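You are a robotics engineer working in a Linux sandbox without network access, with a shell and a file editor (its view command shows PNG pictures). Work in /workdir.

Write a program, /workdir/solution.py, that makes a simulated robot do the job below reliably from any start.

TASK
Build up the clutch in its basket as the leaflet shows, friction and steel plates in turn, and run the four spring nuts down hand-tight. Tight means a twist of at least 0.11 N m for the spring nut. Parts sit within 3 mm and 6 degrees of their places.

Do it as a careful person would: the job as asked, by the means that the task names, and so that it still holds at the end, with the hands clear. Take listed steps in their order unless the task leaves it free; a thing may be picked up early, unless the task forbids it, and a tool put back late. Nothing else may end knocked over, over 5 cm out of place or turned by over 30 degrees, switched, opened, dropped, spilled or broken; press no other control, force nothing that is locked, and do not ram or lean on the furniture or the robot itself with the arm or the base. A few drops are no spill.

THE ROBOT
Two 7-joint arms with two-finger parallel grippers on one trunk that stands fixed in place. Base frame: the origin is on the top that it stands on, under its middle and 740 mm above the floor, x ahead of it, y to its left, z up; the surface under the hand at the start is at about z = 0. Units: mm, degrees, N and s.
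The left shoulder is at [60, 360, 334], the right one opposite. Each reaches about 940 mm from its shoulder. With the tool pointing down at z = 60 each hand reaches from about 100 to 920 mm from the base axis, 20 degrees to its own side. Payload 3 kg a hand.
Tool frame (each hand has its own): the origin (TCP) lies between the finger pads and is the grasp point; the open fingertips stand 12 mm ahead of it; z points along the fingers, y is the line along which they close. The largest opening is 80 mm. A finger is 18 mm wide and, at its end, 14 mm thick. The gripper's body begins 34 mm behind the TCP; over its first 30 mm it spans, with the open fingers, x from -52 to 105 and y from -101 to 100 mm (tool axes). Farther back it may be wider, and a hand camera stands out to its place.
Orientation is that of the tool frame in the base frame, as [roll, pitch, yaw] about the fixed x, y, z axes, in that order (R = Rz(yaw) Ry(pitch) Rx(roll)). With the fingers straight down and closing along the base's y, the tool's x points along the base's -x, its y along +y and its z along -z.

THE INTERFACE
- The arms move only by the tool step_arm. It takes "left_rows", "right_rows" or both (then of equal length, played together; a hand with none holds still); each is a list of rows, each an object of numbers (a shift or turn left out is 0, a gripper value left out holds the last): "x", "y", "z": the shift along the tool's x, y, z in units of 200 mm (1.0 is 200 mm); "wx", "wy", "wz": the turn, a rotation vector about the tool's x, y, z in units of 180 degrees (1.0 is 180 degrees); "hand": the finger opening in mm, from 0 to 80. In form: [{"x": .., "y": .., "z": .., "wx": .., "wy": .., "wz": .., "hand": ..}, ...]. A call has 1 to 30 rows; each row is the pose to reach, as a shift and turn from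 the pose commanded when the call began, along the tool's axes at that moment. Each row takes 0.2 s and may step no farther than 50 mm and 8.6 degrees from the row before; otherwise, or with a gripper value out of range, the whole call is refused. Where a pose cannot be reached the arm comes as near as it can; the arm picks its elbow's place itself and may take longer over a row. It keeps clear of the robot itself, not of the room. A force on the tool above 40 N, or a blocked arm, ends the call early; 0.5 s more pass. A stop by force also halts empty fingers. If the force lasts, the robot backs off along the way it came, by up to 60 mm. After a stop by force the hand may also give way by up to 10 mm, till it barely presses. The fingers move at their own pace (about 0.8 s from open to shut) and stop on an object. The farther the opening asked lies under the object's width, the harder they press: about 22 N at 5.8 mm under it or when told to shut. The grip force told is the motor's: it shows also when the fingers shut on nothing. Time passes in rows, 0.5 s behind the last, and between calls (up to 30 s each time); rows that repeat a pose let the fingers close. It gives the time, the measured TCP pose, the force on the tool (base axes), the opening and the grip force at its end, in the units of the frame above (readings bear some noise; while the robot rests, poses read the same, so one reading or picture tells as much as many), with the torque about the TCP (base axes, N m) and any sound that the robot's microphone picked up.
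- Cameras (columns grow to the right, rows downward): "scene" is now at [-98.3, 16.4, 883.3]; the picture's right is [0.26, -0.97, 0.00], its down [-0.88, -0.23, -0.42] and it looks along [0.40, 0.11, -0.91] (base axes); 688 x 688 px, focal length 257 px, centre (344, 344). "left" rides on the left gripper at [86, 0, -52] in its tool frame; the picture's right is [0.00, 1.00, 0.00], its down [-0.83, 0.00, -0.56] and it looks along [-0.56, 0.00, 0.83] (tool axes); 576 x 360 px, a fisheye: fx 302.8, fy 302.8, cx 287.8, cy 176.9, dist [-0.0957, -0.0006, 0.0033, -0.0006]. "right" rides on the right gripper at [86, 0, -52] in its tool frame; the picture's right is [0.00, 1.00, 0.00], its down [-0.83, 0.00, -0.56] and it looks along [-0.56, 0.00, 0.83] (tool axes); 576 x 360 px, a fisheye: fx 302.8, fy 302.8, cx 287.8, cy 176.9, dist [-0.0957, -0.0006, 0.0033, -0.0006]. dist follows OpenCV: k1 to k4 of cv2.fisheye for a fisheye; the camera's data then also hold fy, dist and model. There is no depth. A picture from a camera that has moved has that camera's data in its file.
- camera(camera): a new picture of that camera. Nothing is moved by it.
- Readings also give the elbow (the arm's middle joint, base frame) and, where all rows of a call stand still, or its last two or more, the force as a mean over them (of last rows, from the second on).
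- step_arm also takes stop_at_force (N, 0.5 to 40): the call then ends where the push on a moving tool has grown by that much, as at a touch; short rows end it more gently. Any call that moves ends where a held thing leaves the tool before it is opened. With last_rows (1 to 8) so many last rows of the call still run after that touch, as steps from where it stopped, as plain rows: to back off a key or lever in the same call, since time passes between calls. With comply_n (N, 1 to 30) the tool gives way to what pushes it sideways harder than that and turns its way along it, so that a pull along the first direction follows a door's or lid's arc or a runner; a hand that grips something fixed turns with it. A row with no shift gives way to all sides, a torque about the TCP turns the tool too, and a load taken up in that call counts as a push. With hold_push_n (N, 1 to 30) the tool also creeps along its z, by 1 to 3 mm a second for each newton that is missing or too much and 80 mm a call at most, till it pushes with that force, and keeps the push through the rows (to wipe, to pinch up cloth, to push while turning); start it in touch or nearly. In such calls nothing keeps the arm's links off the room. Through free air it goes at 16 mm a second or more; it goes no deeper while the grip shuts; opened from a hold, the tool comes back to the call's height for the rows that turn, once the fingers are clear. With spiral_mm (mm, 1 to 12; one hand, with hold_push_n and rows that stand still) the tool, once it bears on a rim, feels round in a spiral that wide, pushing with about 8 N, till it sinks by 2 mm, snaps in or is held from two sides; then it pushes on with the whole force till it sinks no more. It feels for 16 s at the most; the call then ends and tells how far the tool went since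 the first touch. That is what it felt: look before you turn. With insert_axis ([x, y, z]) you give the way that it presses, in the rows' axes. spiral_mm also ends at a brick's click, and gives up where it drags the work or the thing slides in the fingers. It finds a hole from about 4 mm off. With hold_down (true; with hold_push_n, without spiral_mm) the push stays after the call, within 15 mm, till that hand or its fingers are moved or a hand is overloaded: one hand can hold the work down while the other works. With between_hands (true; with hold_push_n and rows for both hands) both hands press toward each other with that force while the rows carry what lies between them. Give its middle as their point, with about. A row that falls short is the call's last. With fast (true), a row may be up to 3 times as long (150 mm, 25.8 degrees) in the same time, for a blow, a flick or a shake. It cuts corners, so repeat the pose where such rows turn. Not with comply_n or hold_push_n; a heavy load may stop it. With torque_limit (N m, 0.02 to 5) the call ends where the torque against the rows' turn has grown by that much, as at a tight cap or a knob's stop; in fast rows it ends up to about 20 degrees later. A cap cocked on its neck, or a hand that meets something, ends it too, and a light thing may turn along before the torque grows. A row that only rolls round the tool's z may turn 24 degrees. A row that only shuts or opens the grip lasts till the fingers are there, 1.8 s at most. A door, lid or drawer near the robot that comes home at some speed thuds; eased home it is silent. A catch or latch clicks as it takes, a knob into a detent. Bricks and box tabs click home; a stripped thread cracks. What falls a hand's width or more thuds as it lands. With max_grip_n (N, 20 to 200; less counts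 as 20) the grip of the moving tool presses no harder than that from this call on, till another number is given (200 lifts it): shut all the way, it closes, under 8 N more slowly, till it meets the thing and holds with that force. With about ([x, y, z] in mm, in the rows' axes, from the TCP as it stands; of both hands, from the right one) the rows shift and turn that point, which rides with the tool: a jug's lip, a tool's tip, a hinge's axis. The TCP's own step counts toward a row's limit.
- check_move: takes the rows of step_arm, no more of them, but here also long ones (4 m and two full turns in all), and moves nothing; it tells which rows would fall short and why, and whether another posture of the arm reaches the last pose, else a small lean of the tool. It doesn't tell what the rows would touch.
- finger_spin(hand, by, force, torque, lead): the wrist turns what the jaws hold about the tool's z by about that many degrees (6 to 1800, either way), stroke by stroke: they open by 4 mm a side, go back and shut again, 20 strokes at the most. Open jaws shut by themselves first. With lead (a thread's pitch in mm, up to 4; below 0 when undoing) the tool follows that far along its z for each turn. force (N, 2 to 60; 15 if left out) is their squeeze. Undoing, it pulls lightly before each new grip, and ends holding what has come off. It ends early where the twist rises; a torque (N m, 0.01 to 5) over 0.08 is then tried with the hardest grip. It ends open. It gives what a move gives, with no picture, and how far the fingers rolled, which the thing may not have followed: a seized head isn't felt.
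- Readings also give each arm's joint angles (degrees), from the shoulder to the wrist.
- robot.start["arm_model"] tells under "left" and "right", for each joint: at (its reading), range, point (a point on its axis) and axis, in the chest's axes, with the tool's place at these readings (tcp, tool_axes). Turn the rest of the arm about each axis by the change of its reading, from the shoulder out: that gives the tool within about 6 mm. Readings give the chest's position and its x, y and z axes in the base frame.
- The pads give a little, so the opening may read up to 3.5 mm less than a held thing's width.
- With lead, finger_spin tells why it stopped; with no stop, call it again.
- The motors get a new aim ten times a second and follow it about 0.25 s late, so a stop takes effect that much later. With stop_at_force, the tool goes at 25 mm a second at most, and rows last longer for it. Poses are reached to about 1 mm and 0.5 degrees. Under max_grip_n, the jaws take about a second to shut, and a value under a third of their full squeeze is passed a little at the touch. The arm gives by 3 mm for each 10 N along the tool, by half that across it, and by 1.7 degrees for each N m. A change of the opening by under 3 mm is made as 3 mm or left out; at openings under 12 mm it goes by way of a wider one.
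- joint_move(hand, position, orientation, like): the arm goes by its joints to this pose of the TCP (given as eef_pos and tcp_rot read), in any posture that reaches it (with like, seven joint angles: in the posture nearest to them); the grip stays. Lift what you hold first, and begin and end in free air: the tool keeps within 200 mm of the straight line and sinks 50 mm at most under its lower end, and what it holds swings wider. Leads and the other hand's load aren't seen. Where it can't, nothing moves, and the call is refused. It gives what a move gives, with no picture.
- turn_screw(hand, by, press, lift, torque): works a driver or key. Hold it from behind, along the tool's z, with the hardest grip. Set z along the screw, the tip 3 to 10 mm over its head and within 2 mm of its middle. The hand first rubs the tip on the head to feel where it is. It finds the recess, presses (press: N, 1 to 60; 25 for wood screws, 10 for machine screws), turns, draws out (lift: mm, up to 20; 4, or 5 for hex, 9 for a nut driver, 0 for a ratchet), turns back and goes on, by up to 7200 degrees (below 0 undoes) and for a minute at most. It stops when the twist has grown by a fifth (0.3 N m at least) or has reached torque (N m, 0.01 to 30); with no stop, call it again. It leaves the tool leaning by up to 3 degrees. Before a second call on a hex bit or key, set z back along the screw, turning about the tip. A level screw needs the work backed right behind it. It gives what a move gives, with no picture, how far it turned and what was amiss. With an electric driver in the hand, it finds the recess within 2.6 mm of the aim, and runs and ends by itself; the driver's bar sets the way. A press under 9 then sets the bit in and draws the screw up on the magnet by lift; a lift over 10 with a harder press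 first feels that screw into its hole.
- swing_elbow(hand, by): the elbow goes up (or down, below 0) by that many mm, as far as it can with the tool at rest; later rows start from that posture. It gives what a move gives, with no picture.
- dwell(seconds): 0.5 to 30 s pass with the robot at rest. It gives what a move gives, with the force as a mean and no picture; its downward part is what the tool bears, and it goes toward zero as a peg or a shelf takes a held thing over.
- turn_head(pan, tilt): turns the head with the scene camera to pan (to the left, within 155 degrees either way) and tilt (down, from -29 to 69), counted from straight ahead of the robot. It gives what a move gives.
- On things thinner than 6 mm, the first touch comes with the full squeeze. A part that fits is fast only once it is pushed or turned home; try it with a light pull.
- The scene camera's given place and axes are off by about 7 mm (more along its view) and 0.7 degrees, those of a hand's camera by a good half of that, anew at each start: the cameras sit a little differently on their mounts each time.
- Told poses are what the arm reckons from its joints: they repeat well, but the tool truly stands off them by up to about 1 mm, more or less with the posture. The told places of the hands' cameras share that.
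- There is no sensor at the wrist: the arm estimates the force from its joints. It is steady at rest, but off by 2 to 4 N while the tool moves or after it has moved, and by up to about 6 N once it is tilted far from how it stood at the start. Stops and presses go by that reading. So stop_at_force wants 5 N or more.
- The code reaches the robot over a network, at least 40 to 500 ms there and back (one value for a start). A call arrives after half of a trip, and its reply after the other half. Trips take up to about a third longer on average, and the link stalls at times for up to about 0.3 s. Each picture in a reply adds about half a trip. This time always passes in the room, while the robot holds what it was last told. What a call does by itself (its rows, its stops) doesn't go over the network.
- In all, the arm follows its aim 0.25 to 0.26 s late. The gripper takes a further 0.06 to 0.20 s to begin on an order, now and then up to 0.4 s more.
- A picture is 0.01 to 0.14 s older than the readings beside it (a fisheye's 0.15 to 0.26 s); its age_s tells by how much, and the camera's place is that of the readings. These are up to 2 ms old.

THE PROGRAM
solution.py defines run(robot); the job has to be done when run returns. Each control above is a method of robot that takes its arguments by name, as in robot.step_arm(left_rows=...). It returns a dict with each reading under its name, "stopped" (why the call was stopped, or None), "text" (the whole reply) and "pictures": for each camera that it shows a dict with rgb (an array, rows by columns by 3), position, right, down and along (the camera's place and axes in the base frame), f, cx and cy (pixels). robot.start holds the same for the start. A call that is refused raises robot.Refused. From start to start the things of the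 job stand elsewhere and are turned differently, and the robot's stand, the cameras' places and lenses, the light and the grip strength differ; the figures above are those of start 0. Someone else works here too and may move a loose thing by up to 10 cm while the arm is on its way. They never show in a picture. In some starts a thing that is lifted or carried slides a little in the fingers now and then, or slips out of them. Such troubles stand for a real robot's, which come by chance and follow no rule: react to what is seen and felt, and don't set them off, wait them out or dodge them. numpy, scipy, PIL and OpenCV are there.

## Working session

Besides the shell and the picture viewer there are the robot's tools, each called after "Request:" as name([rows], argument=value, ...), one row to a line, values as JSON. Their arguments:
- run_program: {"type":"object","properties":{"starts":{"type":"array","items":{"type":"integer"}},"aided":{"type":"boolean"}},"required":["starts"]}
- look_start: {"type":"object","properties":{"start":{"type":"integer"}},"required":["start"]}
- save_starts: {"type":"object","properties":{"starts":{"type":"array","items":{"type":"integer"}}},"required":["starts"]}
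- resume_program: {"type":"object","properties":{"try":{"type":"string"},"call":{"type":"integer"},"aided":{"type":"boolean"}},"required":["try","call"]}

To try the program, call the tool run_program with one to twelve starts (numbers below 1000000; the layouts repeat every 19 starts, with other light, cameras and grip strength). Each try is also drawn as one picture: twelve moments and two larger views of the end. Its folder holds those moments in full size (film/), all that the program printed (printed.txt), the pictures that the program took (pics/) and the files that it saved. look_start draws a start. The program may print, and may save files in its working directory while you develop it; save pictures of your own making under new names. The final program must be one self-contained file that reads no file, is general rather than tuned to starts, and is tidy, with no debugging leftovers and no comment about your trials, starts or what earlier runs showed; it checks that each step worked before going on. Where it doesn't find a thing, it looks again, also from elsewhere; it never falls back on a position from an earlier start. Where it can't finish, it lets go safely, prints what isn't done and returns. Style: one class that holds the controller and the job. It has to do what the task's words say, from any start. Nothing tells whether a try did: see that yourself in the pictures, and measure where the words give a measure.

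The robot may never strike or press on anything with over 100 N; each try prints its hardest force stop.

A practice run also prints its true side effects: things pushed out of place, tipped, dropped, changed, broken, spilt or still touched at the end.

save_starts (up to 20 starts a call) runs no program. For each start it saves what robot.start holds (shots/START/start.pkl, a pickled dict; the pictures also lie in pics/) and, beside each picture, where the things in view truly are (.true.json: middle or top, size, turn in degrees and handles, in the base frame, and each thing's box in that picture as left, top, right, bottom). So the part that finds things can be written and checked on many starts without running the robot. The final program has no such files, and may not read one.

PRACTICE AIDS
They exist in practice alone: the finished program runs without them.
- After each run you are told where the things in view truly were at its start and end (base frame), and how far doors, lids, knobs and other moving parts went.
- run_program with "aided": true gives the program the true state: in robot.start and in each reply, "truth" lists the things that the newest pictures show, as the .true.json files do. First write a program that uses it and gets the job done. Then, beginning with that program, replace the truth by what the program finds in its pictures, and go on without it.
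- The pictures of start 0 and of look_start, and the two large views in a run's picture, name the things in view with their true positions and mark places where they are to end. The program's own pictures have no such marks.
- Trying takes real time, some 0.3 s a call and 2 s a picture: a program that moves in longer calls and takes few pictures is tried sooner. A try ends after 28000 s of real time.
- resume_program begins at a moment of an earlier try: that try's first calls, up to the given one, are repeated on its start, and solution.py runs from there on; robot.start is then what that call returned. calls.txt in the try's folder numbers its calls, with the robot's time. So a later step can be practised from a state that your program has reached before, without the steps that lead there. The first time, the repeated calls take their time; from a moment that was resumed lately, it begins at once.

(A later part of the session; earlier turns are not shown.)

```bash
cd /workdir; cat src/a_geometry.py src/b_parts.py src/c_pictures.py
```

```text
"""Builds up a motorcycle clutch in its basket with two arms and their hand cameras (units: mm, degrees, N)."""
from contextlib import suppress
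from itertools import product
from types import SimpleNamespace as Record

import cv2
import numpy as np
from scipy.ndimage import gaussian_filter1d, maximum_filter
from scipy.spatial.transform import Rotation


# ---------------------------------------------------------------- poses (4 x 4 matrices)

def pose(x=0.0, y=0.0, z=0.0, rx=0.0, ry=0.0, rz=0.0):
    """A shift and a rotation vector as one matrix."""
    T = np.eye(4)
    T[:3, :3] = cv2.Rodrigues(np.radians([float(rx), ry, rz]))[0]
    T[:3, 3] = x, y, z
    return T


def numbers(T):
    """The six numbers that pose() makes T of."""
    return np.r_[T[:3, 3], Rotation.from_matrix(T[:3, :3]).as_rotvec(degrees=True)]


def inverse(T):
    return np.linalg.inv(T)


def carry(T, points):
    return np.asarray(points, float) @ T[:3, :3].T + T[:3, 3]


def nudged(T, *change, **named):
    """T shifted, and turned about its own origin, along the axes of the frame that it is given in."""
    moved = pose(*change, **named)
    moved[:3, :3] = moved[:3, :3] @ T[:3, :3]
    moved[:3, 3] += T[:3, 3]
    return moved


def heading(T):
    """The turn about the vertical, read from the y axis, which stays level when T is pitched."""
    return np.degrees(np.arctan2(-T[0, 1], T[1, 1]))


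def lean(T):
    return np.degrees(np.arccos(np.clip(T[2, 2], -1, 1)))


def lying(T):
    return 45 < lean(T) < 135


def facing(T):
    """The turn about the vertical of a resting part: that of its axis if it lies."""
    return np.degrees(np.arctan2(T[1, 2], T[0, 2])) if lying(T) else heading(T)


def apart(A, B):
    return np.hypot(*(A[:2, 3] - B[:2, 3]))


def wrap(angle, period=360.0):
    return (angle + period / 2) % period - period / 2


def line(poses, pace):
    """Steps of at most pace mm and 8 degrees from pose to pose."""
    path = []
    for first, last in zip(poses, poses[1:]):
        change = numbers(inverse(first) @ last)
        count = int(max(np.linalg.norm(change[:3]) / pace, np.linalg.norm(change[3:]) / 8)) + 1
        path += [first @ pose(*change * (i + 1) / count) for i in range(count)]
    return path


def tool(x, y, z, yaw=0.0, pitch=0.0):
    """A hand that points down; with pitch its fingers swing toward its camera's side."""
    return pose(x, y, z, rz=yaw) @ pose(ry=pitch + 180)


def backed(T, rise):
    """A hand drawn up from its work and, if it is pitched, half way backward."""
    return nudged(T, *rise * T[:2, 2] / (T[2, 2] - 1), rise)


# ---------------------------------------------------------------- the parts

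def shape(radius, *layers, **facts):
    """Stacks layers (z0, z1, outline test[, edges seen: t top, b bottom, s sides]) to a solid with its edges.

    The layers' heights count from the part's foot, its frame lies half way up.
    """
    cell, spacing, height = 0.1 + 0.05 * (radius > 45), 0.6 + radius / 50, max(layer[1] for layer in layers)
    half = int(radius / cell) + 12
    x, y = np.meshgrid(*[np.arange(-half, half + 1, dtype=np.float32) * cell] * 2)
    r, angle = np.hypot(x, y), np.arctan2(y, x)
    eighth, quarter = wrap(angle, np.pi / 4), wrap(angle - np.pi / 4, np.pi / 2)
    g = Record(r=r, square=np.maximum(abs(x), abs(y)), along8=r * np.cos(eighth), across8=abs(r * np.sin(eighth)),
               along4=r * np.cos(quarter), across4=abs(r * np.sin(quarter)))
    g.post = np.hypot(g.along4 - POST_CIRCLE, g.across4)
    part = Record(radius=radius, height=height, cell=cell, half=half, slabs=[], walls=[], **facts)
    points, tangents = [], []
    for z0, z1, test, *seen in layers:
        z0, z1, seen, solid = z0 - height / 2, z1 - height / 2, seen[0] if seen else 'tbs', np.uint8(test(g))
        if z1 > z0:
            part.slabs.append((z0, z1, cv2.erode(solid, np.ones((3, 3))) > 0))
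        for chain in cv2.findContours(solid, cv2.RETR_LIST, cv2.CHAIN_APPROX_NONE)[0]:
            line = gaussian_filter1d((chain[:, 0] - half) * cell, 2, axis=0, mode='wrap')
            ahead, behind = np.roll(line, -5, 0) - line, line - np.roll(line, 5, 0)
            way = (ahead + behind) / np.linalg.norm(ahead + behind, axis=1, keepdims=True)
            bend = abs(wrap(np.arctan2(*ahead.T) - np.arctan2(*behind.T), 2 * np.pi))
            length = np.cumsum(np.linalg.norm(line - np.roll(line, 1, 0), axis=1))
            picks = np.searchsorted(length, np.arange(0, length[-1], spacing))
            picks = picks[bend[picks] < 0.4]
            for z in [z0] * ('b' in seen) + [z1] * ('t' in seen):
                points.append(np.c_[line[picks], np.full(len(picks), z)])
                tangents.append(np.c_[way[picks], np.zeros(len(picks))])
            if 's' in seen and z1 - z0 > 2.5:
                corner = (bend > 0.7) & (bend >= np.roll(bend, 1)) & (bend > np.roll(bend, -1))
                smooth = gaussian_filter1d(way, 6, axis=0, mode='wrap')
                part.walls.append((line, smooth, corner, bend < 0.4, np.arange(z0 + 1, z1 - 0.5, spacing)))
    part.points, part.tangents = np.vstack(points), np.vstack(tangents)
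    return part


POST_CIRCLE = 26.0
# period: the turn after which a part looks the same (0: round); tint: its log red/green, log blue/green and
# log brightness against its surroundings, between the radii of band; proof: how well tint and edges together
# must match before a blot in a picture counts as this part.
PARTS = {
    'basket': shape(
        76, (9, 25.5, lambda g: g.square < 70, 't'), (25.5, 42.4, lambda g: g.r < 63, 't'),
        (42.4, 67.5, lambda g: (g.r > 56.8) & (g.r < 63) & (g.across8 > 7.9)),
        (67.5, 70.8, lambda g: (g.r > 59.2) & (g.r < 62.1) & (g.across8 > 10.3), 't'),
        (42.4, 59, lambda g: g.square < 7.25, 'ts'), (59, 61, lambda g: g.square < 5.2, 't'),
        period=90, tint=(-0.47, 0.13, -0.4), band=(68, 88)),
    'hub': shape(
        55, (0, 3, lambda g: g.r < 55, 'tb'), (3, 15.2, lambda g: (g.r < 38.4) & (g.square > 7.3), 't'),
        (3, 13, lambda g: (g.r < 41.2) & (g.r > 37) & (g.across8 > 4.5)), (15.2, 41.8, lambda g: g.post < 5.6),
        (41.8, 56, lambda g: g.post < 3, 's'), (56, 58.5, lambda g: g.post < 2, 't'),
        period=90, tint=(-0.13, 0.23, 0), band=(0, 55), proof=0.85),
    'pressure plate': shape(
        55.5, (0, 3.8, lambda g: (g.r < 55.3) & (g.post > 6.3), 'tb'), (3.8, 15.8, lambda g: g.r < 13.2),
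        period=90, tint=(-0.18, 0.29, 0), band=(0, 55), proof=0.95),
    'friction plate': shape(
        64, (0, 2.3, lambda g: ((g.r < 55.45) | (g.along8 < 63.4) & (g.across8 < 6.3)) & (g.r > 43), 't'),
        (2.3, 3, lambda g: (g.r < 55) & (g.r > 43.5), ''),
        period=45, tint=(0.16, 0, -0.19), band=(43, 55), proof=0.7),
    'steel plate': shape(
        55.5, (0, 1, lambda g: (g.r < 55.5) & ((g.r > 42.1) | (g.along8 > 39) & (g.across8 < 3)), 't'),
        (1, 1.8, lambda g: (g.r < 55) & (g.r > 42.6), ''),
        period=45, tint=(-0.19, 0.33, 0), band=(42, 55), proof=1.05),
    'lifter': shape(
        36, (0, 4.4, lambda g: ((g.r < 16.4) | (g.along4 < 35) & (g.across4 < 9) & (g.along4 + g.across4 < 40))
             & (g.post > 3.5) & (g.r > 5.9), 'tb'),
        (4.4, 9.2, lambda g: (g.r < 16.4) & (g.r > 14.2), 't'),
        period=90, tint=(0, -0.39, 0), band=(0, 35), proof=0.65),
    'washer': shape(
        19, (0, 3, lambda g: (g.r < 19) & (g.r > 10.4), 'tb'),
        period=0, tint=(0.03, -0.46, 0), band=(10, 19), proof=0.75),
    'bearing': shape(
        13, (0, 8.8, lambda g: (g.r < 13) & (g.r > 5.4)), (8.8, 8.8, lambda g: (g.r < 11) & (g.r > 7.5), 't'),
        period=0, tint=(-0.25, 0.5, 0), band=(0, 13), proof=0.8),
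    'spring': shape(
        9, (0, 24, lambda g: (g.r < 8.95) & (g.r > 6.5)),
        period=0, tint=(0.73, 0.11, -0.9), band=(0, 10), proof=0.75),
    'pin': shape(
        8, (0, 7.6, lambda g: g.r < 4.2, 'bs'), (7.6, 16, lambda g: g.r < 7.9), (16, 18, lambda g: g.r < 6.5, 't'),
        period=0, tint=(0.07, -0.64, 0), band=(0, 8), proof=0.7),
    'nut': shape(
        8, (0, 2.4, lambda g: g.r < 6.5, 'b'), (2.4, 15, lambda g: (g.r < 7.9) & (g.r > 3.3)),
        period=0, tint=(-0.1, 0.16, -0.65), band=(0, 8), proof=0.7)}


def ways(kind):
    """The turns in which a part may rest on a level top: upright and, if it is slim, lying or upside down."""
    part = PARTS[kind]
    found = [pose(rz=yaw) for yaw in np.arange(0, max(part.period, 1), 280 / part.radius)]
    if part.height > 1.5 * part.radius:
        found += [pose(rz=yaw) @ pose(ry=90) for yaw in range(0, 180 if kind == 'spring' else 360, 20)]
        found += [pose(ry=180)] * (kind != 'spring')
    return found


def foot(part, T):
    """The height of the part's lowest point."""
    return T[2, 3] - abs(T[2, 2]) * part.height / 2 - np.hypot(*T[:2, 2]) * part.radius


def blocked(part, points, eye):
    """Which points the part hides from the eye (all in the part's own frame)."""
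    ray = eye - points
    reach = np.linalg.norm(ray, axis=1)
    ray /= reach[:, None]
    nearest, span = -np.sum(points * ray, axis=1), part.radius + part.height / 2
    first, last = np.maximum(nearest - span, 0.4), np.minimum(nearest + span, reach)
    rise = np.where(abs(ray[:, 2]) < 1e-4, 1e-4, ray[:, 2])
    hidden = np.zeros(len(points), bool)
    for z0, z1, solid in part.slabs:
        a, b = (z0 + 0.1 - points[:, 2]) / rise, (z1 - 0.1 - points[:, 2]) / rise
        a, b = np.maximum(np.minimum(a, b), first), np.minimum(np.maximum(a, b), last)
        ask = np.flatnonzero((b > a) & ~hidden)
        t = a[ask, None] + (b - a)[ask, None] * np.linspace(0, 1, 16)
        cells = np.rint((points[ask, None, :2] + t[..., None] * ray[ask, None, :2]) / part.cell).astype(int)
        cells = np.clip(cells + part.half, 0, 2 * part.half)
        hidden[ask] = solid[cells[..., 1], cells[..., 0]].any(axis=1)
    return hidden


def edges(part, eye):
    """Points and directions of the part's edges and outlines that the eye sees."""
    points, tangents = [part.points], [part.tangents]
    for line, way, corner, even, heights in part.walls:
        facing = np.sign(way[:, 0] * (eye[1] - line[:, 1]) - way[:, 1] * (eye[0] - line[:, 0]))
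        feet = line[corner | even & (facing != np.roll(facing, 1))]
        points.append(np.c_[np.repeat(feet, len(heights), 0), np.tile(heights, len(feet))])
        tangents.append(np.tile([0, 0, 1.0], (len(feet) * len(heights), 1)))
    points, tangents = np.vstack(points), np.vstack(tangents)
    seen = ~blocked(part, points, eye)
    return points[seen], tangents[seen]


# ---------------------------------------------------------------- pictures

def prepare(picture, camera, opening):
    """A hand camera's picture with its colour slopes, in units of the grain, where the hand is not in the way."""
    view = Record(**picture, told=np.eye(4))
    u, _, vt = np.linalg.svd(np.array([view.right, view.down, view.along], float).T)
    view.told[:3, :3], view.told[:3, 3] = u @ vt, view.position
    height, width = view.rgb.shape[:2]
    column, row = np.meshgrid(np.arange(width) - view.cx, np.arange(height) - view.cy)
    view.valid = np.uint8((np.hypot(column, row) < 0.91 * view.f) & (row < 0.6 * view.f - 0.15 * abs(column)))
    view.valid[[0, 1, -2, -1]] = view.valid[:, [0, 1, -2, -1]] = 0
    for side in (-1, 1):
        corners = [(x, side * (opening / 2 + y), z) for x in (-10, 10) for y, z in FINGER_PROFILE]
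        pixels = project(view, carry(inverse(camera), corners))
        cv2.fillConvexPoly(view.valid, cv2.convexHull(np.int32(pixels)), 0)
    view.smooth = cv2.GaussianBlur(view.rgb.astype(np.float32), (0, 0), 0.7)
    channels = view.smooth @ np.float32([[1, 1, 0.5], [1.5, -1, 0.5], [0.5, 0, -1]])
    dx, dy = (cv2.Scharr(channels, cv2.CV_32F, *order) for order in ((1, 0), (0, 1)))
    grain = np.maximum(np.percentile(np.hypot(dx, dy)[view.valid > 0], 40, axis=0), 16)
    view.dx, view.dy = dx, dy = [np.float32(d / grain * view.valid[..., None]) for d in (dx, dy)]
    doubled = np.stack([np.sum(dx * dx - dy * dy, -1), np.sum(2 * dx * dy, -1)], -1)
    view.grain = cv2.GaussianBlur(doubled / (np.sum(dx * dx + dy * dy, -1, keepdims=True) + 30), (0, 0), 0.8)
    return view


def project(view, points):
    """Pixels of points that are given in the camera's frame."""
    x, y, z = np.moveaxis(points, -1, 0)
    r = np.maximum(np.hypot(x, y), 1e-6)
    angle = np.arctan2(r, z)
    bent = np.where(angle < 1.4, angle * np.polyval([*view.dist[::-1], 1], angle * angle), 9) / r
    return np.stack([x * bent * view.f + view.cx, y * bent * view.fy + view.cy], -1)


def sample(image, pixels, blend=cv2.INTER_LINEAR):
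    """The image's values at any array of pixels."""
    flat = np.float32(pixels).reshape(-1, 2)
    padded = np.zeros((len(flat) // 256 + 1, 256, 2), np.float32)
    padded.reshape(-1, 2)[:len(flat)] = flat
    values = cv2.remap(image, padded, None, blend).reshape(-1, *image.shape[2:])
    return values[:len(flat)].reshape(*pixels.shape[:-1], *image.shape[2:])


def in_sight(view, points, others=()):
    """Which points (camera's frame) lie in the picture and not behind the other (part, pose) pairs."""
    seen = sample(view.valid, project(view, points), cv2.INTER_NEAREST) > 0
    for other, placed in others:
        there = inverse(placed)
        seen[seen] = ~blocked(other, carry(there, points[seen]), there[:3, 3])
    return seen


def pixels_and_normals(view, placed, points, tangents):
    pixels = project(view, carry(placed, points))
    way = project(view, carry(placed, points + 0.1 * tangents)) - pixels
    return pixels, way[:, ::-1] * [1, -1] / np.maximum(np.linalg.norm(way, axis=1, keepdims=True), 1e-9)


def crossings(view, pixels, normals, reach):
    """The places and strengths of the picture's edges along each normal."""
    steps = np.arange(-reach - 1, reach + 1.1, 0.5)
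    line = pixels[:, None] + steps[:, None] * normals[:, None]
    dx, dy, (nx, ny) = sample(view.dx, line), sample(view.dy, line), np.float32(normals.T[..., None, None])
    across, along = np.sum((dx * nx + dy * ny) ** 2, -1), np.sum((dy * nx - dx * ny) ** 2, -1)
    level = gaussian_filter1d(np.sqrt(across), 1.0, axis=1)
    before, here, after = level[:, :-2], level[:, 1:-1], level[:, 2:]
    peak = (here > before) & (here >= after)
    places = steps[1:-1] + 0.25 * (after - before) / np.where(peak, 2 * here - before - after, np.inf)
    strength = np.maximum(across - 2 * along, 0) / (across + along + 12)
    return places, peak * strength[:, 1:-1] * (0.5 + 0.5 * here / (here.max(1, keepdims=True) + 1e-6))


def fit(sights, spread, reach=3.0):
    """Finds the numbers x that lay edges best on pictures.

    sights: (view, part, x -> the part's pose in the camera's frame, solids in the way) for each sight;
    spread: how far each number may be expected from 0; reach: how many pixels the edges may be off at first.
    Gives x and, for each sight, the share of its edges that lie on the picture's.
    """
    x = np.zeros(len(spread))
    for blurs in ((reach, reach / 1.5, reach / 2.2), (max(reach / 3, 1.0), 0.8), (0.6, 0.6)):
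        found = []
        for view, part, placed, others in sights:
            T = placed(x)
            points, tangents = edges(part, inverse(T)[:3, 3])
            seen = in_sight(view, carry(T, points), others)
            points = points[seen]
            pixels, normals = pixels_and_normals(view, T, points, tangents[seen])
            places, strength = crossings(view, pixels, normals, 2.5 * blurs[0])
            slope = np.zeros((len(points), len(x)))
            for i, step in enumerate(np.eye(len(x)) * 0.05):
                moved = placed(x + step)
                if not np.array_equal(moved, T):
                    slope[:, i] = np.sum((project(view, carry(moved, points)) - pixels) * normals, 1) / 0.05
            found.append((slope, places + (slope @ x)[:, None], strength))
        for blur in np.repeat(blurs, 4):
            matrix, vector, shares = np.diag(1 / np.square(spread)), np.zeros(len(x)), []
            for slope, places, strength in found:
                weight = strength * np.exp(-0.5 * ((places - (slope @ x)[:, None]) / blur) ** 2)
                shares.append(np.minimum(weight.sum(1), 1).sum() / max(len(weight), 20))
                weight /= (weight.sum(1, keepdims=True) + 0.25) * blur ** 2 * 2
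                matrix += slope.T @ (slope * weight.sum(1, keepdims=True))
                vector += slope.T @ np.sum(weight * places, 1)
            x = np.linalg.solve(matrix, vector)
    return x, np.array(shares)


def refine(view, part, placed, spread, reach=2.5, others=()):
    """The share of fitting edges and the pose (base frame) of one part that is near a given pose."""
    x, shares = fit([(view, part, lambda x: view.eye @ nudged(placed, *x), [(o, view.eye @ T) for o, T in others])],
                    spread, reach)
    return shares[0], nudged(placed, *x)


def match(view, part, placed, reach, rise=(0,), stride=1.6):
    """Slides the part's edges over the picture, reach mm either way; gives the best score and its pose."""
    T = view.eye @ placed
    points, tangents = edges(part, inverse(T)[:3, 3])
    points, tangents = (a[::len(points) // 130 + 1] for a in (points, tangents))
    nx, ny = pixels_and_normals(view, T, points, tangents)[1].T
    steps = np.linspace(-reach, reach, 2 * int(reach * view.f / np.linalg.norm(T[:3, 3]) / stride) + 3)
    shifts = np.stack(np.meshgrid(steps, steps, rise), -1).reshape(-1, 3)
    points, grain, scores = np.float32(carry(T, points)), np.c_[nx * nx - ny * ny, 2 * nx * ny], []
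    for some in np.array_split(np.float32(shifts @ view.eye[:3, :3].T), len(shifts) // 400 + 1):
        scores.extend(np.mean(np.sum(sample(view.grain, project(view, points + some[:, None])) * grain, -1), 1))
    return max(scores), nudged(placed, *shifts[np.argmax(scores)])


def ground(view, level=15.0, cell=2.0):
    """The picture as a map of a level plane: its points, where it is known, and its tints against the surroundings."""
    camera = inverse(view.eye)
    half = min(1.1 * camera[2, 3] + 130, 400)
    steps = np.arange(-half, half, cell)
    points = np.stack(np.meshgrid(camera[0, 3] + steps, camera[1, 3] + steps, [level]), -1)[:, :, 0]
    pixels = project(view, carry(view.eye, points))
    known = sample(view.valid, pixels, cv2.INTER_NEAREST) > 0
    known &= np.linalg.norm(points - camera[:3, 3], axis=-1) < 2.2 * (camera[2, 3] - level) + 20
    tints = np.log(sample(view.smooth, pixels) + 6) @ np.float32([[1, 0, 0], [-1, -1, 1], [0, 1, 0]])
    tints = np.where(known[..., None], tints - np.median(tints[known], 0), 0)
    coded = np.uint8(np.clip(tints * [100, 100, 50] + 128, 0, 255))
    near, far = ((cv2.medianBlur(coded, int(span / cell) | 1) - 128.0) / [100, 100, 50] for span in (60, 240))
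    return Record(points=points, known=known, cell=cell, fine=tints - near, coarse=tints - far)


def seeds(plane, part, free):
    """The free places of a ground map whose tint suits the part, best first."""
    tint, weights = np.array(part.tint), np.array([1, 1, 0.08])
    contrast = plane.coarse if part.band[1] - part.band[0] > 30 or part.radius > 70 else plane.fine
    amount = contrast @ (tint * weights) / (tint ** 2 @ weights)
    stray = np.sqrt((contrast - amount[..., None] * tint) ** 2 @ weights / (tint ** 2 @ weights))
    likeness = np.float32(np.clip(np.minimum(amount, 1.5) - 0.7 * stray, 0, 1) * (plane.known & free))
    inner, outer = part.band
    steps = np.arange(-(outer // plane.cell) - 6, outer // plane.cell + 7) * plane.cell
    r = np.hypot(*np.meshgrid(steps, steps))
    band, around = (r >= inner) & (r <= outer), (r > outer + 4) & (r < outer + 12) | (r < inner - 6)
    response = cv2.filter2D(likeness, -1, band / band.sum() - around / around.sum(), borderType=cv2.BORDER_CONSTANT)
    peaks = (response == maximum_filter(response, int(outer * 1.5 / plane.cell) | 1)) & (response > 0.12) & free
    order = np.argsort(-response[peaks])
    return plane.points[peaks][order], response[peaks][order]
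```

```bash
cd /workdir; cat src/d_room.py src/e_job.py
```

```text
# ---------------------------------------------------------------- the hand, the board and the leaflet's steps

def block(x0, x1, y0, y1, z0, z1, spacing):
    """Points on the faces of a box."""
    sides = [np.linspace(a, b, int((b - a) / spacing) + 2) for a, b in ((x0, x1), (y0, y1), (z0, z1))]
    grid = np.stack(np.meshgrid(*sides), -1)
    shell = np.ones(grid.shape[:3], bool)
    shell[1:-1, 1:-1, 1:-1] = False
    return grid[shell]


def hand_points(opening):
    finger = FINGER + [0, opening / 2, 0]
    return np.vstack([PALM, finger, finger * [1, -1, 1]])


def paint(heights, outline, top):
    """Raises a height map (1 mm cells) to top within the convex hull of some points."""
    hull = cv2.convexHull(np.int32(np.rint(outline[:, 1::-1] - MAP_CORNER[::-1])))
    column, row, width, height = cv2.boundingRect(np.clip(hull, 0, np.array(heights.shape[::-1], np.int32) - 1))
    inside = cv2.fillConvexPoly(np.zeros((height, width), np.uint8), np.int32(hull - [column, row]), 1)
    window = heights[row:row + height, column:column + width]
    np.maximum(window, inside * np.float32(top), out=window)


def height_at(heights, points):
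    cells = np.clip(np.rint(points[..., :2] - MAP_CORNER).astype(int), 0, np.array(heights.shape) - 1)
    return heights[cells[..., 0], cells[..., 1]]


def room(heights, placed, points):
    """How far the points of a placed body could sink before they touch the height map."""
    points = carry(placed, points)
    return np.min(points[:, 2] - height_at(heights, points))


def room_behind(heights, hand, points):
    """The least room that a hand has on its way back from a pose."""
    return min(room(heights, backed(hand, rise), points) for rise in (0, 15, 32, LOOK_HEIGHT)[:1 + 3 * (lean(hand) < 175)])


def widened(heights, margin):
    return cv2.dilate(heights, cv2.getStructuringElement(cv2.MORPH_ELLIPSE if margin < 6 else 0, (2 * margin + 1,) * 2))


def circle(x, y, radius):
    angles = np.linspace(0, 2 * np.pi, 32, endpoint=False)
    return np.c_[x + radius * np.cos(angles), y + radius * np.sin(angles), 0 * angles]


TIP = 12.0
CAMERA = pose(86, 0, -51.6) @ pose(ry=-34.22) @ pose(rz=90)
FINGER_PROFILE = [(-1, 13), (14, 13), (-1, -8), (36, -34), (8, -34)]
FINGER = np.vstack([block(-9, 9, 0, 13.5, -5, TIP, 2.5), block(-10, 10, 2, 23, -19, -5, 4),
                    block(-11, 11, 8, 34, -34, -19, 4)])
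PALM = np.vstack([block(-30, 30, -102, 102, -100, -32, 7), block(-52, -30, -22, 22, -85, -44, 7),
                  block(30, 105, -24, 24, -90, -50, 7), block(-55, 55, -55, 55, -270, -100, 14)])
# Points of the hand, and how far the robot keeps them from the middle of either arm's foot.
KEEP_OFF = [((0, 75, -67), 137), ((0, -75, -67), 137), ((77, 0, -65), 134), ((0, 0, -160), 160), ((0, 0, -32), 142)]
FOOT_HEIGHT = 86.0
MAP_CORNER, MAP_SIZE = np.array([-150, -750]), (950, 1550)

# The work board as seen from the basket's axis: boxes (x0, x1, y0, y1, top) and posts (x, y, radius, top).
BOARD, RACK, TRUNK = 9.0, 16.0, 900.0
RACKS = [(178, y) for y in (-320, -160, 0, 160, 320)]
BOXES = ([(-81, 260, -420, 420, BOARD), (245, 261, -420, 420, 20)]
         + [(x - 60, x + 60, y + side - 3, y + side + 3, RACK) for x, y in RACKS for side in (-27, 27)]
         + [(43, 73, y - 2, y + 2, RACK) for y in (-139, -111)]
         + [(272 + rise * 0.38, 500, -250, 270, rise + 10) for rise in range(0, 330, 10)])
POSTS = [(13, y, 4.5, 17.2) for y in (-215, -270, -325, -380)] + [(73, -330, 11.5, 17.2)]
SMALL_PLACES = [(x, y, BOARD) for x in (95, 150) for y in range(-360, 361, 40)]
LARGE_PLACES = [(x, y, RACK) for x, y in RACKS] + [(35, y, BOARD) for y in range(-340, 341, 20)]

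# How each part is held from above: height of the fingertips over its foot, how much higher they may go, the
# width gripped, the opening on the way there (a smaller one grips from inside) and the hand's turn against the basket.
GRIPS = {kind: Record(tips=tips, slack=slack, width=width, opening=opening, turn=turn)
         for kind, tips, slack, width, opening, turn in [
             ('washer', -1.5, 2.2, 38, 52, 0), ('hub', 28, 0, 62.7, 78, 45), ('pressure plate', 6, 4, 26.4, 42, 0),
             ('friction plate', -3.5, 4.2, 57, 42, 0), ('steel plate', -3.5, 4.2, 51.7, 37, 0),
             ('spring', 14.5, 3, 17.3, 31, 45), ('lifter', 0.8, 0.5, 70, 80, 45), ('nut', 7.5, 2.5, 16, 29, 45),
             ('bearing', 2.5, 2, 26, 39, 0), ('pin', 9.2, 2, 16, 29, 0)]}

# The leaflet's steps: the part, the part that locates it and its place on that, and three heights: of its foot when
# seated, of what the foot has to clear on the way in, and of what the fingertips would come down on.
STUDS = [circle(0, 0, POST_CIRCLE)[i, :2] for i in (4, 20, 12, 28)]
STEPS = [Record(kind=kind, on=on, place=place, foot=foot, entry=entry, ledge=ledge)
         for kind, on, place, foot, entry, ledge in [
             ('washer', 'basket', (0, 0), 43.2, 61, 42.6), ('hub', 'basket', (0, 0), 46.2, 71, 62),
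             ('friction plate', 'basket', (0, 0), 49.6, 73, 62), ('steel plate', 'hub', (0, 0), 52.7, 73, 62),
             ('friction plate', 'basket', (0, 0), 54.5, 73, 62), ('steel plate', 'hub', (0, 0), 57.5, 73, 62),
             ('friction plate', 'basket', (0, 0), 59.3, 73, 62), ('pressure plate', 'hub', (0, 0), 62.3, 105, 66),
             *[('spring', 'hub', stud, 66.1, 105, 78) for stud in STUDS], ('lifter', 'hub', (0, 0), 90.2, 105, 66),
             *[('nut', 'hub', stud, 94.6, 105, 99.6) for stud in STUDS],
             ('bearing', 'lifter', (0, 0), 94.6, 105, 99.6), ('pin', 'bearing', (0, 0), 95.8, 105, 103.5)]]
RINGS = 'friction plate', 'steel plate'
NUT_TORQUE, THREAD_PITCH, THREAD_LENGTH = 0.12, 1.0, 7.0
PITCHES = [0, 18, 30, 40, 47, 52, 57, -20, -28, -33]
LOOK_HEIGHT, ARRIVAL = 50.0, 116.0
HOLD_SPREAD = 0.4, 0.3, 0.3, 0.5, 0.5, 0.7

# Where a hand looks from: distance and bearing from its arm's base, height, the hand's turn and its pitch.
LOOKOUTS = {'right': [(330, 25, 170, 0, 40), (330, 72, 170, 0, 40), (560, 62, 190, 0, 34), (480, 35, 170, 0, 34)],
            'left': [(350, 22, 170, 0, 40), (420, -12, 170, 0, 34)]}
MORE_LOOKOUTS = {'right': [(310, 50, 120, 0, 30), (400, 10, 150, 0, 20), (420, 50, 140, 0, 25), (340, 90, 150, 0, 30),
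                           (600, 45, 200, 0, 10), (520, 80, 190, 0, 25), (330, -5, 190, 0, 30)],
                 'left': [(340, -25, 170, 0, 35), (500, 5, 190, 0, 15), (330, 45, 170, 0, 30), (340, -60, 190, 0, 30)]}
PARKS = {'right': (400, -13, 350, 13, 0), 'left': (416, 35, 400, 35, 0)}
MIRROR = {'right': 1, 'left': -1}


class ClutchJob:
    """The controller of both arms and the job: find each part, fetch it, fit it and check that it sits."""

    def __init__(self, robot):
        self.robot, self.state = robot, robot.start
        self.aim = {hand: self.told(hand) for hand in PARKS}
        self.base = {hand: np.add(robot.start['arm_model'][hand]['point'][0], robot.start['chest position'])
                     for hand in PARKS}
        self.mount = {hand: np.eye(4) for hand in PARKS}
        self.parked = set()
        self.site = None
        self.floor = np.zeros(MAP_SIZE, np.float32)
        self.seen_site = {}
        self.loose = []
        self.last_seen = {}
        self.misses = []
        self.fitted = []
        self.load = None

    # ------------------------------------------------------------ moving

    def told(self, hand):
        T = pose(*self.state[f'{hand}_eef_pos'])
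        T[:3, :3] = Rotation.from_euler('xyz', self.state[f'{hand}_tcp_rot'], degrees=True).as_matrix()
        return T

    def width(self, hand):
        return self.state[f'{hand}_grip_width']

    def obey(self, hand, reply):
        """Takes over the reply to a call in which the robot chose the hand's way itself."""
        self.state = reply
        self.aim[hand] = self.told(hand)

    def rows(self, hand, path, opening=None):
        extra = {} if opening is None else {'hand': float(np.clip(opening, 0, 80))}
        changes = [numbers(inverse(self.aim[hand]) @ T) / np.repeat([200, 180], 3) for T in path]
        return {f'{hand}_rows': [dict(zip(('x', 'y', 'z', 'wx', 'wy', 'wz'), c.tolist()), **extra) for c in changes]}

    def move(self, hand, *goals, pace=40.0, opening=None, rest=0, **options):
        """Goes straight from goal to goal, pace mm a row; tells whether the hand got through."""
        path = line([self.aim[hand], *goals], pace)
        path += path[-1:] * rest
        self.parked.discard(hand)
        for rows in (path[i:i + 30] for i in range(0, len(path), 30)):
            self.state = self.robot.step_arm(**self.rows(hand, rows, opening), **options)
            told, passed = self.told(hand), [self.aim[hand], *rows]
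            lag = numbers(inverse(rows[-1]) @ told)
            if self.state['stopped']:
                self.aim[hand] = min(line(passed, 0.2), key=lambda T: np.linalg.norm(T[:3, 3] - told[:3, 3]))
                return False
            if np.abs(lag).max() > 2.5 and any('out of reach' in key for key in self.state):
                self.aim[hand] = told
                return False
            # Rows count from the pose last commanded, which is never told: the readings keep its estimate true.
            whole, last = (np.linalg.norm(T[:3, 3] - rows[-1][:3, 3]) for T in (passed[0], passed[-2]))
            settled = whole > 3 and last < 13
            self.aim[hand] = rows[-1] @ pose(*lag * 0.5 * settled)
        return True

    def rise(self, hand, by, **options):
        return self.move(hand, nudged(self.aim[hand], 0, 0, by), **options)

    def set_fingers(self, hand, opening):
        self.move(hand, self.aim[hand], opening=opening)

    def around(self, hand, T):
        """A pose as distance and bearing from the arm's base, height, the wrist's turn from that bearing, and pitch."""
        x, y = T[:2, 3] - self.base[hand][:2]
        bearing, fingers = np.degrees(np.arctan2(y, x)), (pose(rz=-heading(T)) @ T)[:3, 2]
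        return np.array([np.hypot(x, y), bearing, T[2, 3], wrap(MIRROR[hand] * (heading(T) - bearing) - 45) + 45,
                         np.degrees(np.arctan2(-fingers[0], -fingers[2]))])

    def from_around(self, hand, distance, bearing, z, turn, pitch):
        x, y = self.base[hand][:2] + distance * pose(rz=bearing)[:2, 0]
        return tool(x, y, z, bearing + MIRROR[hand] * turn, pitch)

    def arc(self, hand, first, last, pace):
        """Poses from one to the other that swing round the arm's base and keep the wrist within its range."""
        a, b = self.around(hand, first), self.around(hand, last)
        change = np.abs(b - a)
        length = np.linalg.norm([change[0], np.radians(change[1]) * max(a[0], b[0]), change[2]])
        count = int(max(length, 5 * np.hypot((b - a) @ [0, 1, 0, MIRROR[hand], 0], change[4])) / pace) + 1
        return [self.from_around(hand, *p) for p in np.linspace(a, b, count + 1)[1:-1]] + [last]

    def travel(self, hand, goal, opening=None):
        """Goes up, over to above the goal and down to it, no higher than the things on the way demand."""
        heights = self.heights()
        heights = widened(heights * (heights < TRUNK), 12)
        body = np.vstack([hand_points(w) for w in (self.width(hand), opening or self.width(hand))])
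        if self.load is not None:
            body = np.vstack([body, carry(self.load.held, PARTS[self.load.kind].points)])
        path = [self.aim[hand], *self.arc(hand, self.aim[hand], goal, 32)]
        need = np.array([np.clip(12 - room(heights, T, body), 0, 200) for T in path])
        index = np.arange(len(path))
        need = np.maximum(need, np.maximum(need[np.maximum(index - 1, 0)], need[np.minimum(index + 1, index[-1])]))
        lifts = np.max(need - 14 * abs(index[:, None] - index), axis=1)
        path = [nudged(T, 0, 0, lift) for T, lift in zip(path, lifts)]
        if lifts[0] > 10 and not self.move(hand, path[0], pace=25 if self.load is None else 12):
            return False
        return self.move(hand, *path[1:], path[-1], goal, opening=opening, rest=1)

    def can_reach(self, hand, *goals):
        """Whether the arm can go through these poses, if need be after taking up a fresh posture."""
        self.make_way(hand)
        if np.abs(self.state[f'{hand}_joint angles'])[[2, 4]].max() > 55:
            self.park(hand)
        path = [T for first, last in zip([self.aim[hand], *goals], goals) for T in self.arc(hand, first, last, 200)]
        try:
            if 'every row is in reach' in self.robot.check_move(**self.rows(hand, path[-30:]))['text']:
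                return True
        except self.robot.Refused:
            pass
        if hand in self.parked:
            return False
        self.park(hand)
        return self.can_reach(hand, *goals)

    def park(self, hand):
        """Takes the hand out of the way and gives the arm its plain posture, with the elbow up."""
        if hand in self.parked:
            return
        home, (_, bearing, _, turn, _) = self.from_around(hand, *PARKS[hand]), PARKS[hand]
        if not self.travel(hand, home):
            self.rise(hand, max(230 - self.aim[hand][2, 3], 0), pace=20)
        if self.aim[hand][2, 3] > 150:
            angles = Rotation.from_matrix(home[:3, :3]).as_euler('xyz', degrees=True)
            with suppress(self.robot.Refused):
                self.obey(hand, self.robot.joint_move(hand=hand, position=home[:3, 3].tolist(), orientation=angles.tolist(),
                                                      like=[MIRROR[hand] * bearing, -25, 0, 140, 0, 65, -turn]))
        self.parked.add(hand)

    def make_way(self, hand):
        self.park('left' if hand == 'right' else 'right')

    # ------------------------------------------------------------ what is where

    def set_site(self, basket):
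        """Fixes the frame of the basket's axis at table height, and with it the map of the board."""
        self.site = pose(*basket[:2, 3], rz=wrap(heading(basket), 90))
        self.seen_site = dict.fromkeys(PARKS, self.site)
        self.fitted = [Record(kind='basket', pose=pose(z=PARTS['basket'].height / 2))]
        self.floor[:] = 0
        for x0, x1, y0, y1, top in BOXES:
            paint(self.floor, carry(self.site, block(x0, x1, y0, y1, 0, 0, 1000)), top)
        for x, y, radius, top in POSTS:
            paint(self.floor, carry(self.site, circle(x, y, radius)), top)
        paint(self.floor, carry(self.site, block(-70, 70, -70, 70, 0, 0, 1000)), 26)
        paint(self.floor, carry(self.site, circle(0, 0, 69)), 43)
        paint(self.floor, carry(self.site, circle(0, 0, 63)), PARTS['basket'].height)
        paint(self.floor, circle(0, 0, 52), TRUNK)
        paint(self.floor, block(-150, 800, -750, -468, 0, 0, 2000), 140)

    def heights(self, *ignore):
        """The height map of the board with all that stands on it."""
        heights = self.floor.copy()
        things = [(t.kind, t.pose) for t in self.loose if not any(t is other for other in ignore)]
        for kind, T in things + [(t.kind, self.site @ t.pose) for t in self.fitted[1:]]:
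            points = carry(T, PARTS[kind].points)
            for top in np.unique(np.ceil(points[:, 2])) if PARTS[kind].radius > 30 else [points[:, 2].max()]:
                paint(heights, points[points[:, 2] > top - 1] if PARTS[kind].radius > 30 else points, top)
        return heights

    # ------------------------------------------------------------ seeing

    def look(self, hand):
        picture = self.robot.camera(camera=hand)['pictures'][hand]
        view = prepare(picture, CAMERA @ self.mount[hand], self.width(hand))
        view.eye, view.hand = inverse(view.told @ self.mount[hand]), hand
        return view

    def look_from(self, hand, lookout):
        self.make_way(hand)
        self.travel(hand, self.from_around(hand, *lookout), opening=80)
        return self.look(hand)

    def find_basket(self, views):
        part, found = PARTS['basket'], []
        for view in views:
            plane = ground(view, level=25)
            for (x, y, _), _ in list(zip(*seeds(plane, part, plane.known)))[:2]:
                guesses = [pose(x, y, part.height / 2, rz=yaw) for yaw in range(-20, 21, 5)]
                _, T = max((match(view, part, T, 24, (-12, -4, 4, 12), 2.6) for T in guesses), key=lambda m: m[0])
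                share, T = refine(view, part, T, (5, 5, 5, 0.5, 0.5, 3), 5)
                found.append((share * np.mean(in_sight(view, carry(view.eye @ T, part.points))), T))
        share, T = max(found, key=lambda f: f[0], default=(0, None))
        return T if share > 0.25 else None

    def calibrate(self, hand):
        """Finds how the camera sits on the hand, from pictures of the basket all round."""
        distance, bearing = self.around(hand, self.site)[:2]
        distance = max(distance, 350)
        for higher in (0, 25):
            views = [self.look_from(hand, (distance, bearing, z + higher, turn, pitch))
                     for z, turn, pitch in ((135, 0, 30), (130, -80, 0), (120, 45, 0), (145, 160, 0))]
            if self.solve_mount(hand, views):
                return views
        raise RuntimeError(f'the {hand} camera cannot be set up on the basket')

    def solve_mount(self, hand, views):
        part, basket = PARTS['basket'], self.site @ self.fitted[0].pose
        matrix, vector = [], []
        for view in views:
            view.eye = inverse(view.told)
            seen = refine(view, part, match(view, part, basket, 24, range(-16, 17, 4), 3)[1], (4, 4, 4, 1, 1, 2), 5)[1]
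            matrix.append(np.c_[-view.told[:3, :3], np.eye(3)[:, :2]])
            vector.append(seen[:3, 3] - basket[:3, 3])
        first = np.linalg.lstsq(np.vstack(matrix), np.concatenate(vector), rcond=None)[0]
        mount, basket = pose(*first[:3]), nudged(basket, *first[3:])
        for reach in (7, 3):
            sights = [(view, part, lambda x, view=view, i=i: inverse(view.told @ pose(*x[10 + 6 * i:16 + 6 * i]) @ mount @ pose(*x[:6]))
                       @ nudged(basket, *x[6:9], 0, 0, x[9]), ()) for i, view in enumerate(views)]
            x, shares = fit(sights, [3] * 3 + [0.5] * 3 + [2, 2, 0.5, 2] + ([0.35] * 3 + [0.1] * 3) * len(views), reach)
            mount, basket = mount @ pose(*x[:6]), nudged(basket, *x[6:9], 0, 0, x[9])
        if shares.min() < 0.3:
            return False
        self.mount[hand] = mount
        if hand == 'right':
            self.set_site(basket)
        return True

    def locate(self, view, kind, point, reach, votes=None):
        """The likeliest way in which a part of this kind lies on the line of sight to a point low down on it.

        One picture can mislead about a slim part: the votes of earlier ones for each of its ways count, too.
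        """
        part, camera, tries = PARTS[kind], inverse(view.eye)[:3, 3], []
        near = height_at(self.floor, np.vstack([circle(*point[:2], r) for r in np.arange(0, part.radius + 15, 3)]))
        for level in np.intersect1d(near, [0, BOARD, RACK][:2 + (part.radius > 15)]):
            for index, way in enumerate(ways(kind)):
                up = -foot(part, way)
                x, y, _ = camera + (point - camera) * (level + min(up, 12) - camera[2]) / (point[2] - camera[2])
                score, T = match(view, part, pose(x, y, level + up) @ way, reach)
                tries.append((score - 0.3 * self.misfit(part, T), index, T))
        count = 2 if part.radius > 15 else 4 if votes is None else len(ways(kind))
        shares, poses = np.zeros(len(ways(kind))), {}
        for _, index, T in sorted(tries, key=lambda t: -t[0])[:count]:
            share, T = refine(view, part, T, (2, 2, 0.3, 0.3, 0.3, 6))
            share -= 0.15 * self.misfit(part, T) + 0.05 * (lean(T) > 135)
            if share > shares[index]:
                shares[index], poses[index] = share, T
        if not poses:
            return Record(share=0)
        votes = shares + (0 if votes is None or part.radius > 15 else 0.6 * votes)
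        best = max(poses, key=lambda index: votes[index])
        return Record(kind=kind, pose=poses[best], share=shares[best], votes=votes,
                      range=np.linalg.norm(poses[best][:3, 3] - camera))

    def misfit(self, part, T):
        """Whether the part would float over the board's map or be sunk into it."""
        points = carry(T, part.points)
        under = height_at(self.floor, points if part.radius > 15 else T[:3, 3] + circle(0, 0, 3)).max()
        sunk = height_at(self.floor, T[:3, 3] + 0.7 * (points - T[:3, 3])) > foot(part, T) + 3
        return under < foot(part, T) - 3 or np.mean(sunk) > 0.06

    def missing(self, kind):
        return sum(s.kind == kind for s in STEPS[len(self.fitted) - 1:]) - sum(t.kind == kind for t in self.loose)

    def recheck(self, view, thing):
        """Finds a known thing anew in a picture, or else strikes it off the list."""
        point = thing.pose[:3, 3] - [0, 0, max(PARTS[thing.kind].height / 2 - 12, 0)]
        found = self.locate(view, thing.kind, point, 6, thing.votes)
        if found.share > (0.16 if lean(thing.pose) > 45 else 0.24):
            vars(thing).update(vars(found))
        else:
            self.forget(thing)

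    def notice(self, view, wanted=None):
        """Brings the list of loose things up to date with a picture."""
        camera = inverse(view.eye)[:3, 3]
        for thing in list(self.loose):
            distance = np.linalg.norm(thing.pose[:3, 3] - camera)
            if thing is wanted or distance < 0.75 * thing.range and self.clear_view(view, thing):
                self.recheck(view, thing)
        for large in (True, False):
            kinds = {s.kind for s in STEPS[len(self.fitted) - 1:] if (PARTS[s.kind].radius > 15) == large}
            if any(self.missing(kind) > 0 for kind in kinds):
                self.discover(view, [kind for kind in PARTS if kind in kinds], large)

    def discover(self, view, kinds, large):
        """Lists things of these kinds that a picture shows beside the known ones; a blot goes to its best match."""
        plane, offers = ground(view), []
        free = self.unexplained(view, plane.points, large)
        for kind in kinds:
            for point, likeness in list(zip(*seeds(plane, PARTS[kind], free)))[:7]:
                if np.mean(plane.known[np.linalg.norm(plane.points - point, axis=-1) < PARTS[kind].radius + 3]) > 0.85:
                    found = self.locate(view, kind, point, 8)
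                    if found.share > 0.25 and found.share + likeness > PARTS[kind].proof:
                        offers.append((found.share + likeness, found))
        for _, found in sorted(offers, key=lambda offer: -offer[0]):
            radius = PARTS[found.kind].radius
            close = [t for t in self.loose if apart(t.pose, found.pose) < max(radius, PARTS[t.kind].radius) + 4]
            if all(PARTS[t.kind].radius < radius - 10 for t in close):
                self.loose = [t for t in self.loose if not any(t is c for c in close)] + [found]
                found.votes *= 0
                self.recheck(view, found)

    def forget(self, thing):
        self.loose = [t for t in self.loose if t is not thing]

    def clear_view(self, view, thing):
        """Whether the thing, if it is still there, shows well in the picture."""
        others = [(PARTS[t.kind], view.eye @ t.pose) for t in self.loose if t is not thing and apart(t.pose, thing.pose) < 120]
        others.append((PARTS['basket'], view.eye @ self.site @ self.fitted[0].pose))
        sight = thing.pose[:3, 3] - inverse(view.eye)[:3, 3]
        points = carry(view.eye @ thing.pose, PARTS[thing.kind].points)
        return -sight[2] > 0.55 * np.linalg.norm(sight) and np.mean(in_sight(view, points, others)) > 0.9

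    def unexplained(self, view, points, large):
        """Which points lie in the work area and are not hidden by a known thing (with large: by a large one)."""
        taken = np.zeros_like(view.valid)
        things = [(t.kind, t.pose) for t in self.loose if PARTS[t.kind].radius > 15 or not large]
        for kind, T in things + [(t.kind, self.site @ t.pose) for t in self.fitted]:
            pixels = project(view, carry(view.eye @ T, PARTS[kind].points[::3]))
            pixels = pixels[np.abs(pixels - [view.cx, view.cy]).max(1) < 2 * view.f]
            if len(pixels):
                cv2.fillConvexPoly(taken, cv2.convexHull(np.int32(pixels)), 1)
        free = sample(taken, project(view, carry(view.eye, points)), cv2.INTER_NEAREST) == 0
        free &= (height_at(self.floor, points) < 22) & (points[..., 0] > 0) & (points[..., 1] < 660)
        for middle, radius in [(base[:2], 92) for base in self.base.values()] + [((0, 0), 75)]:
            free &= np.linalg.norm(points[..., :2] - middle, axis=-1) > radius
        return free
```

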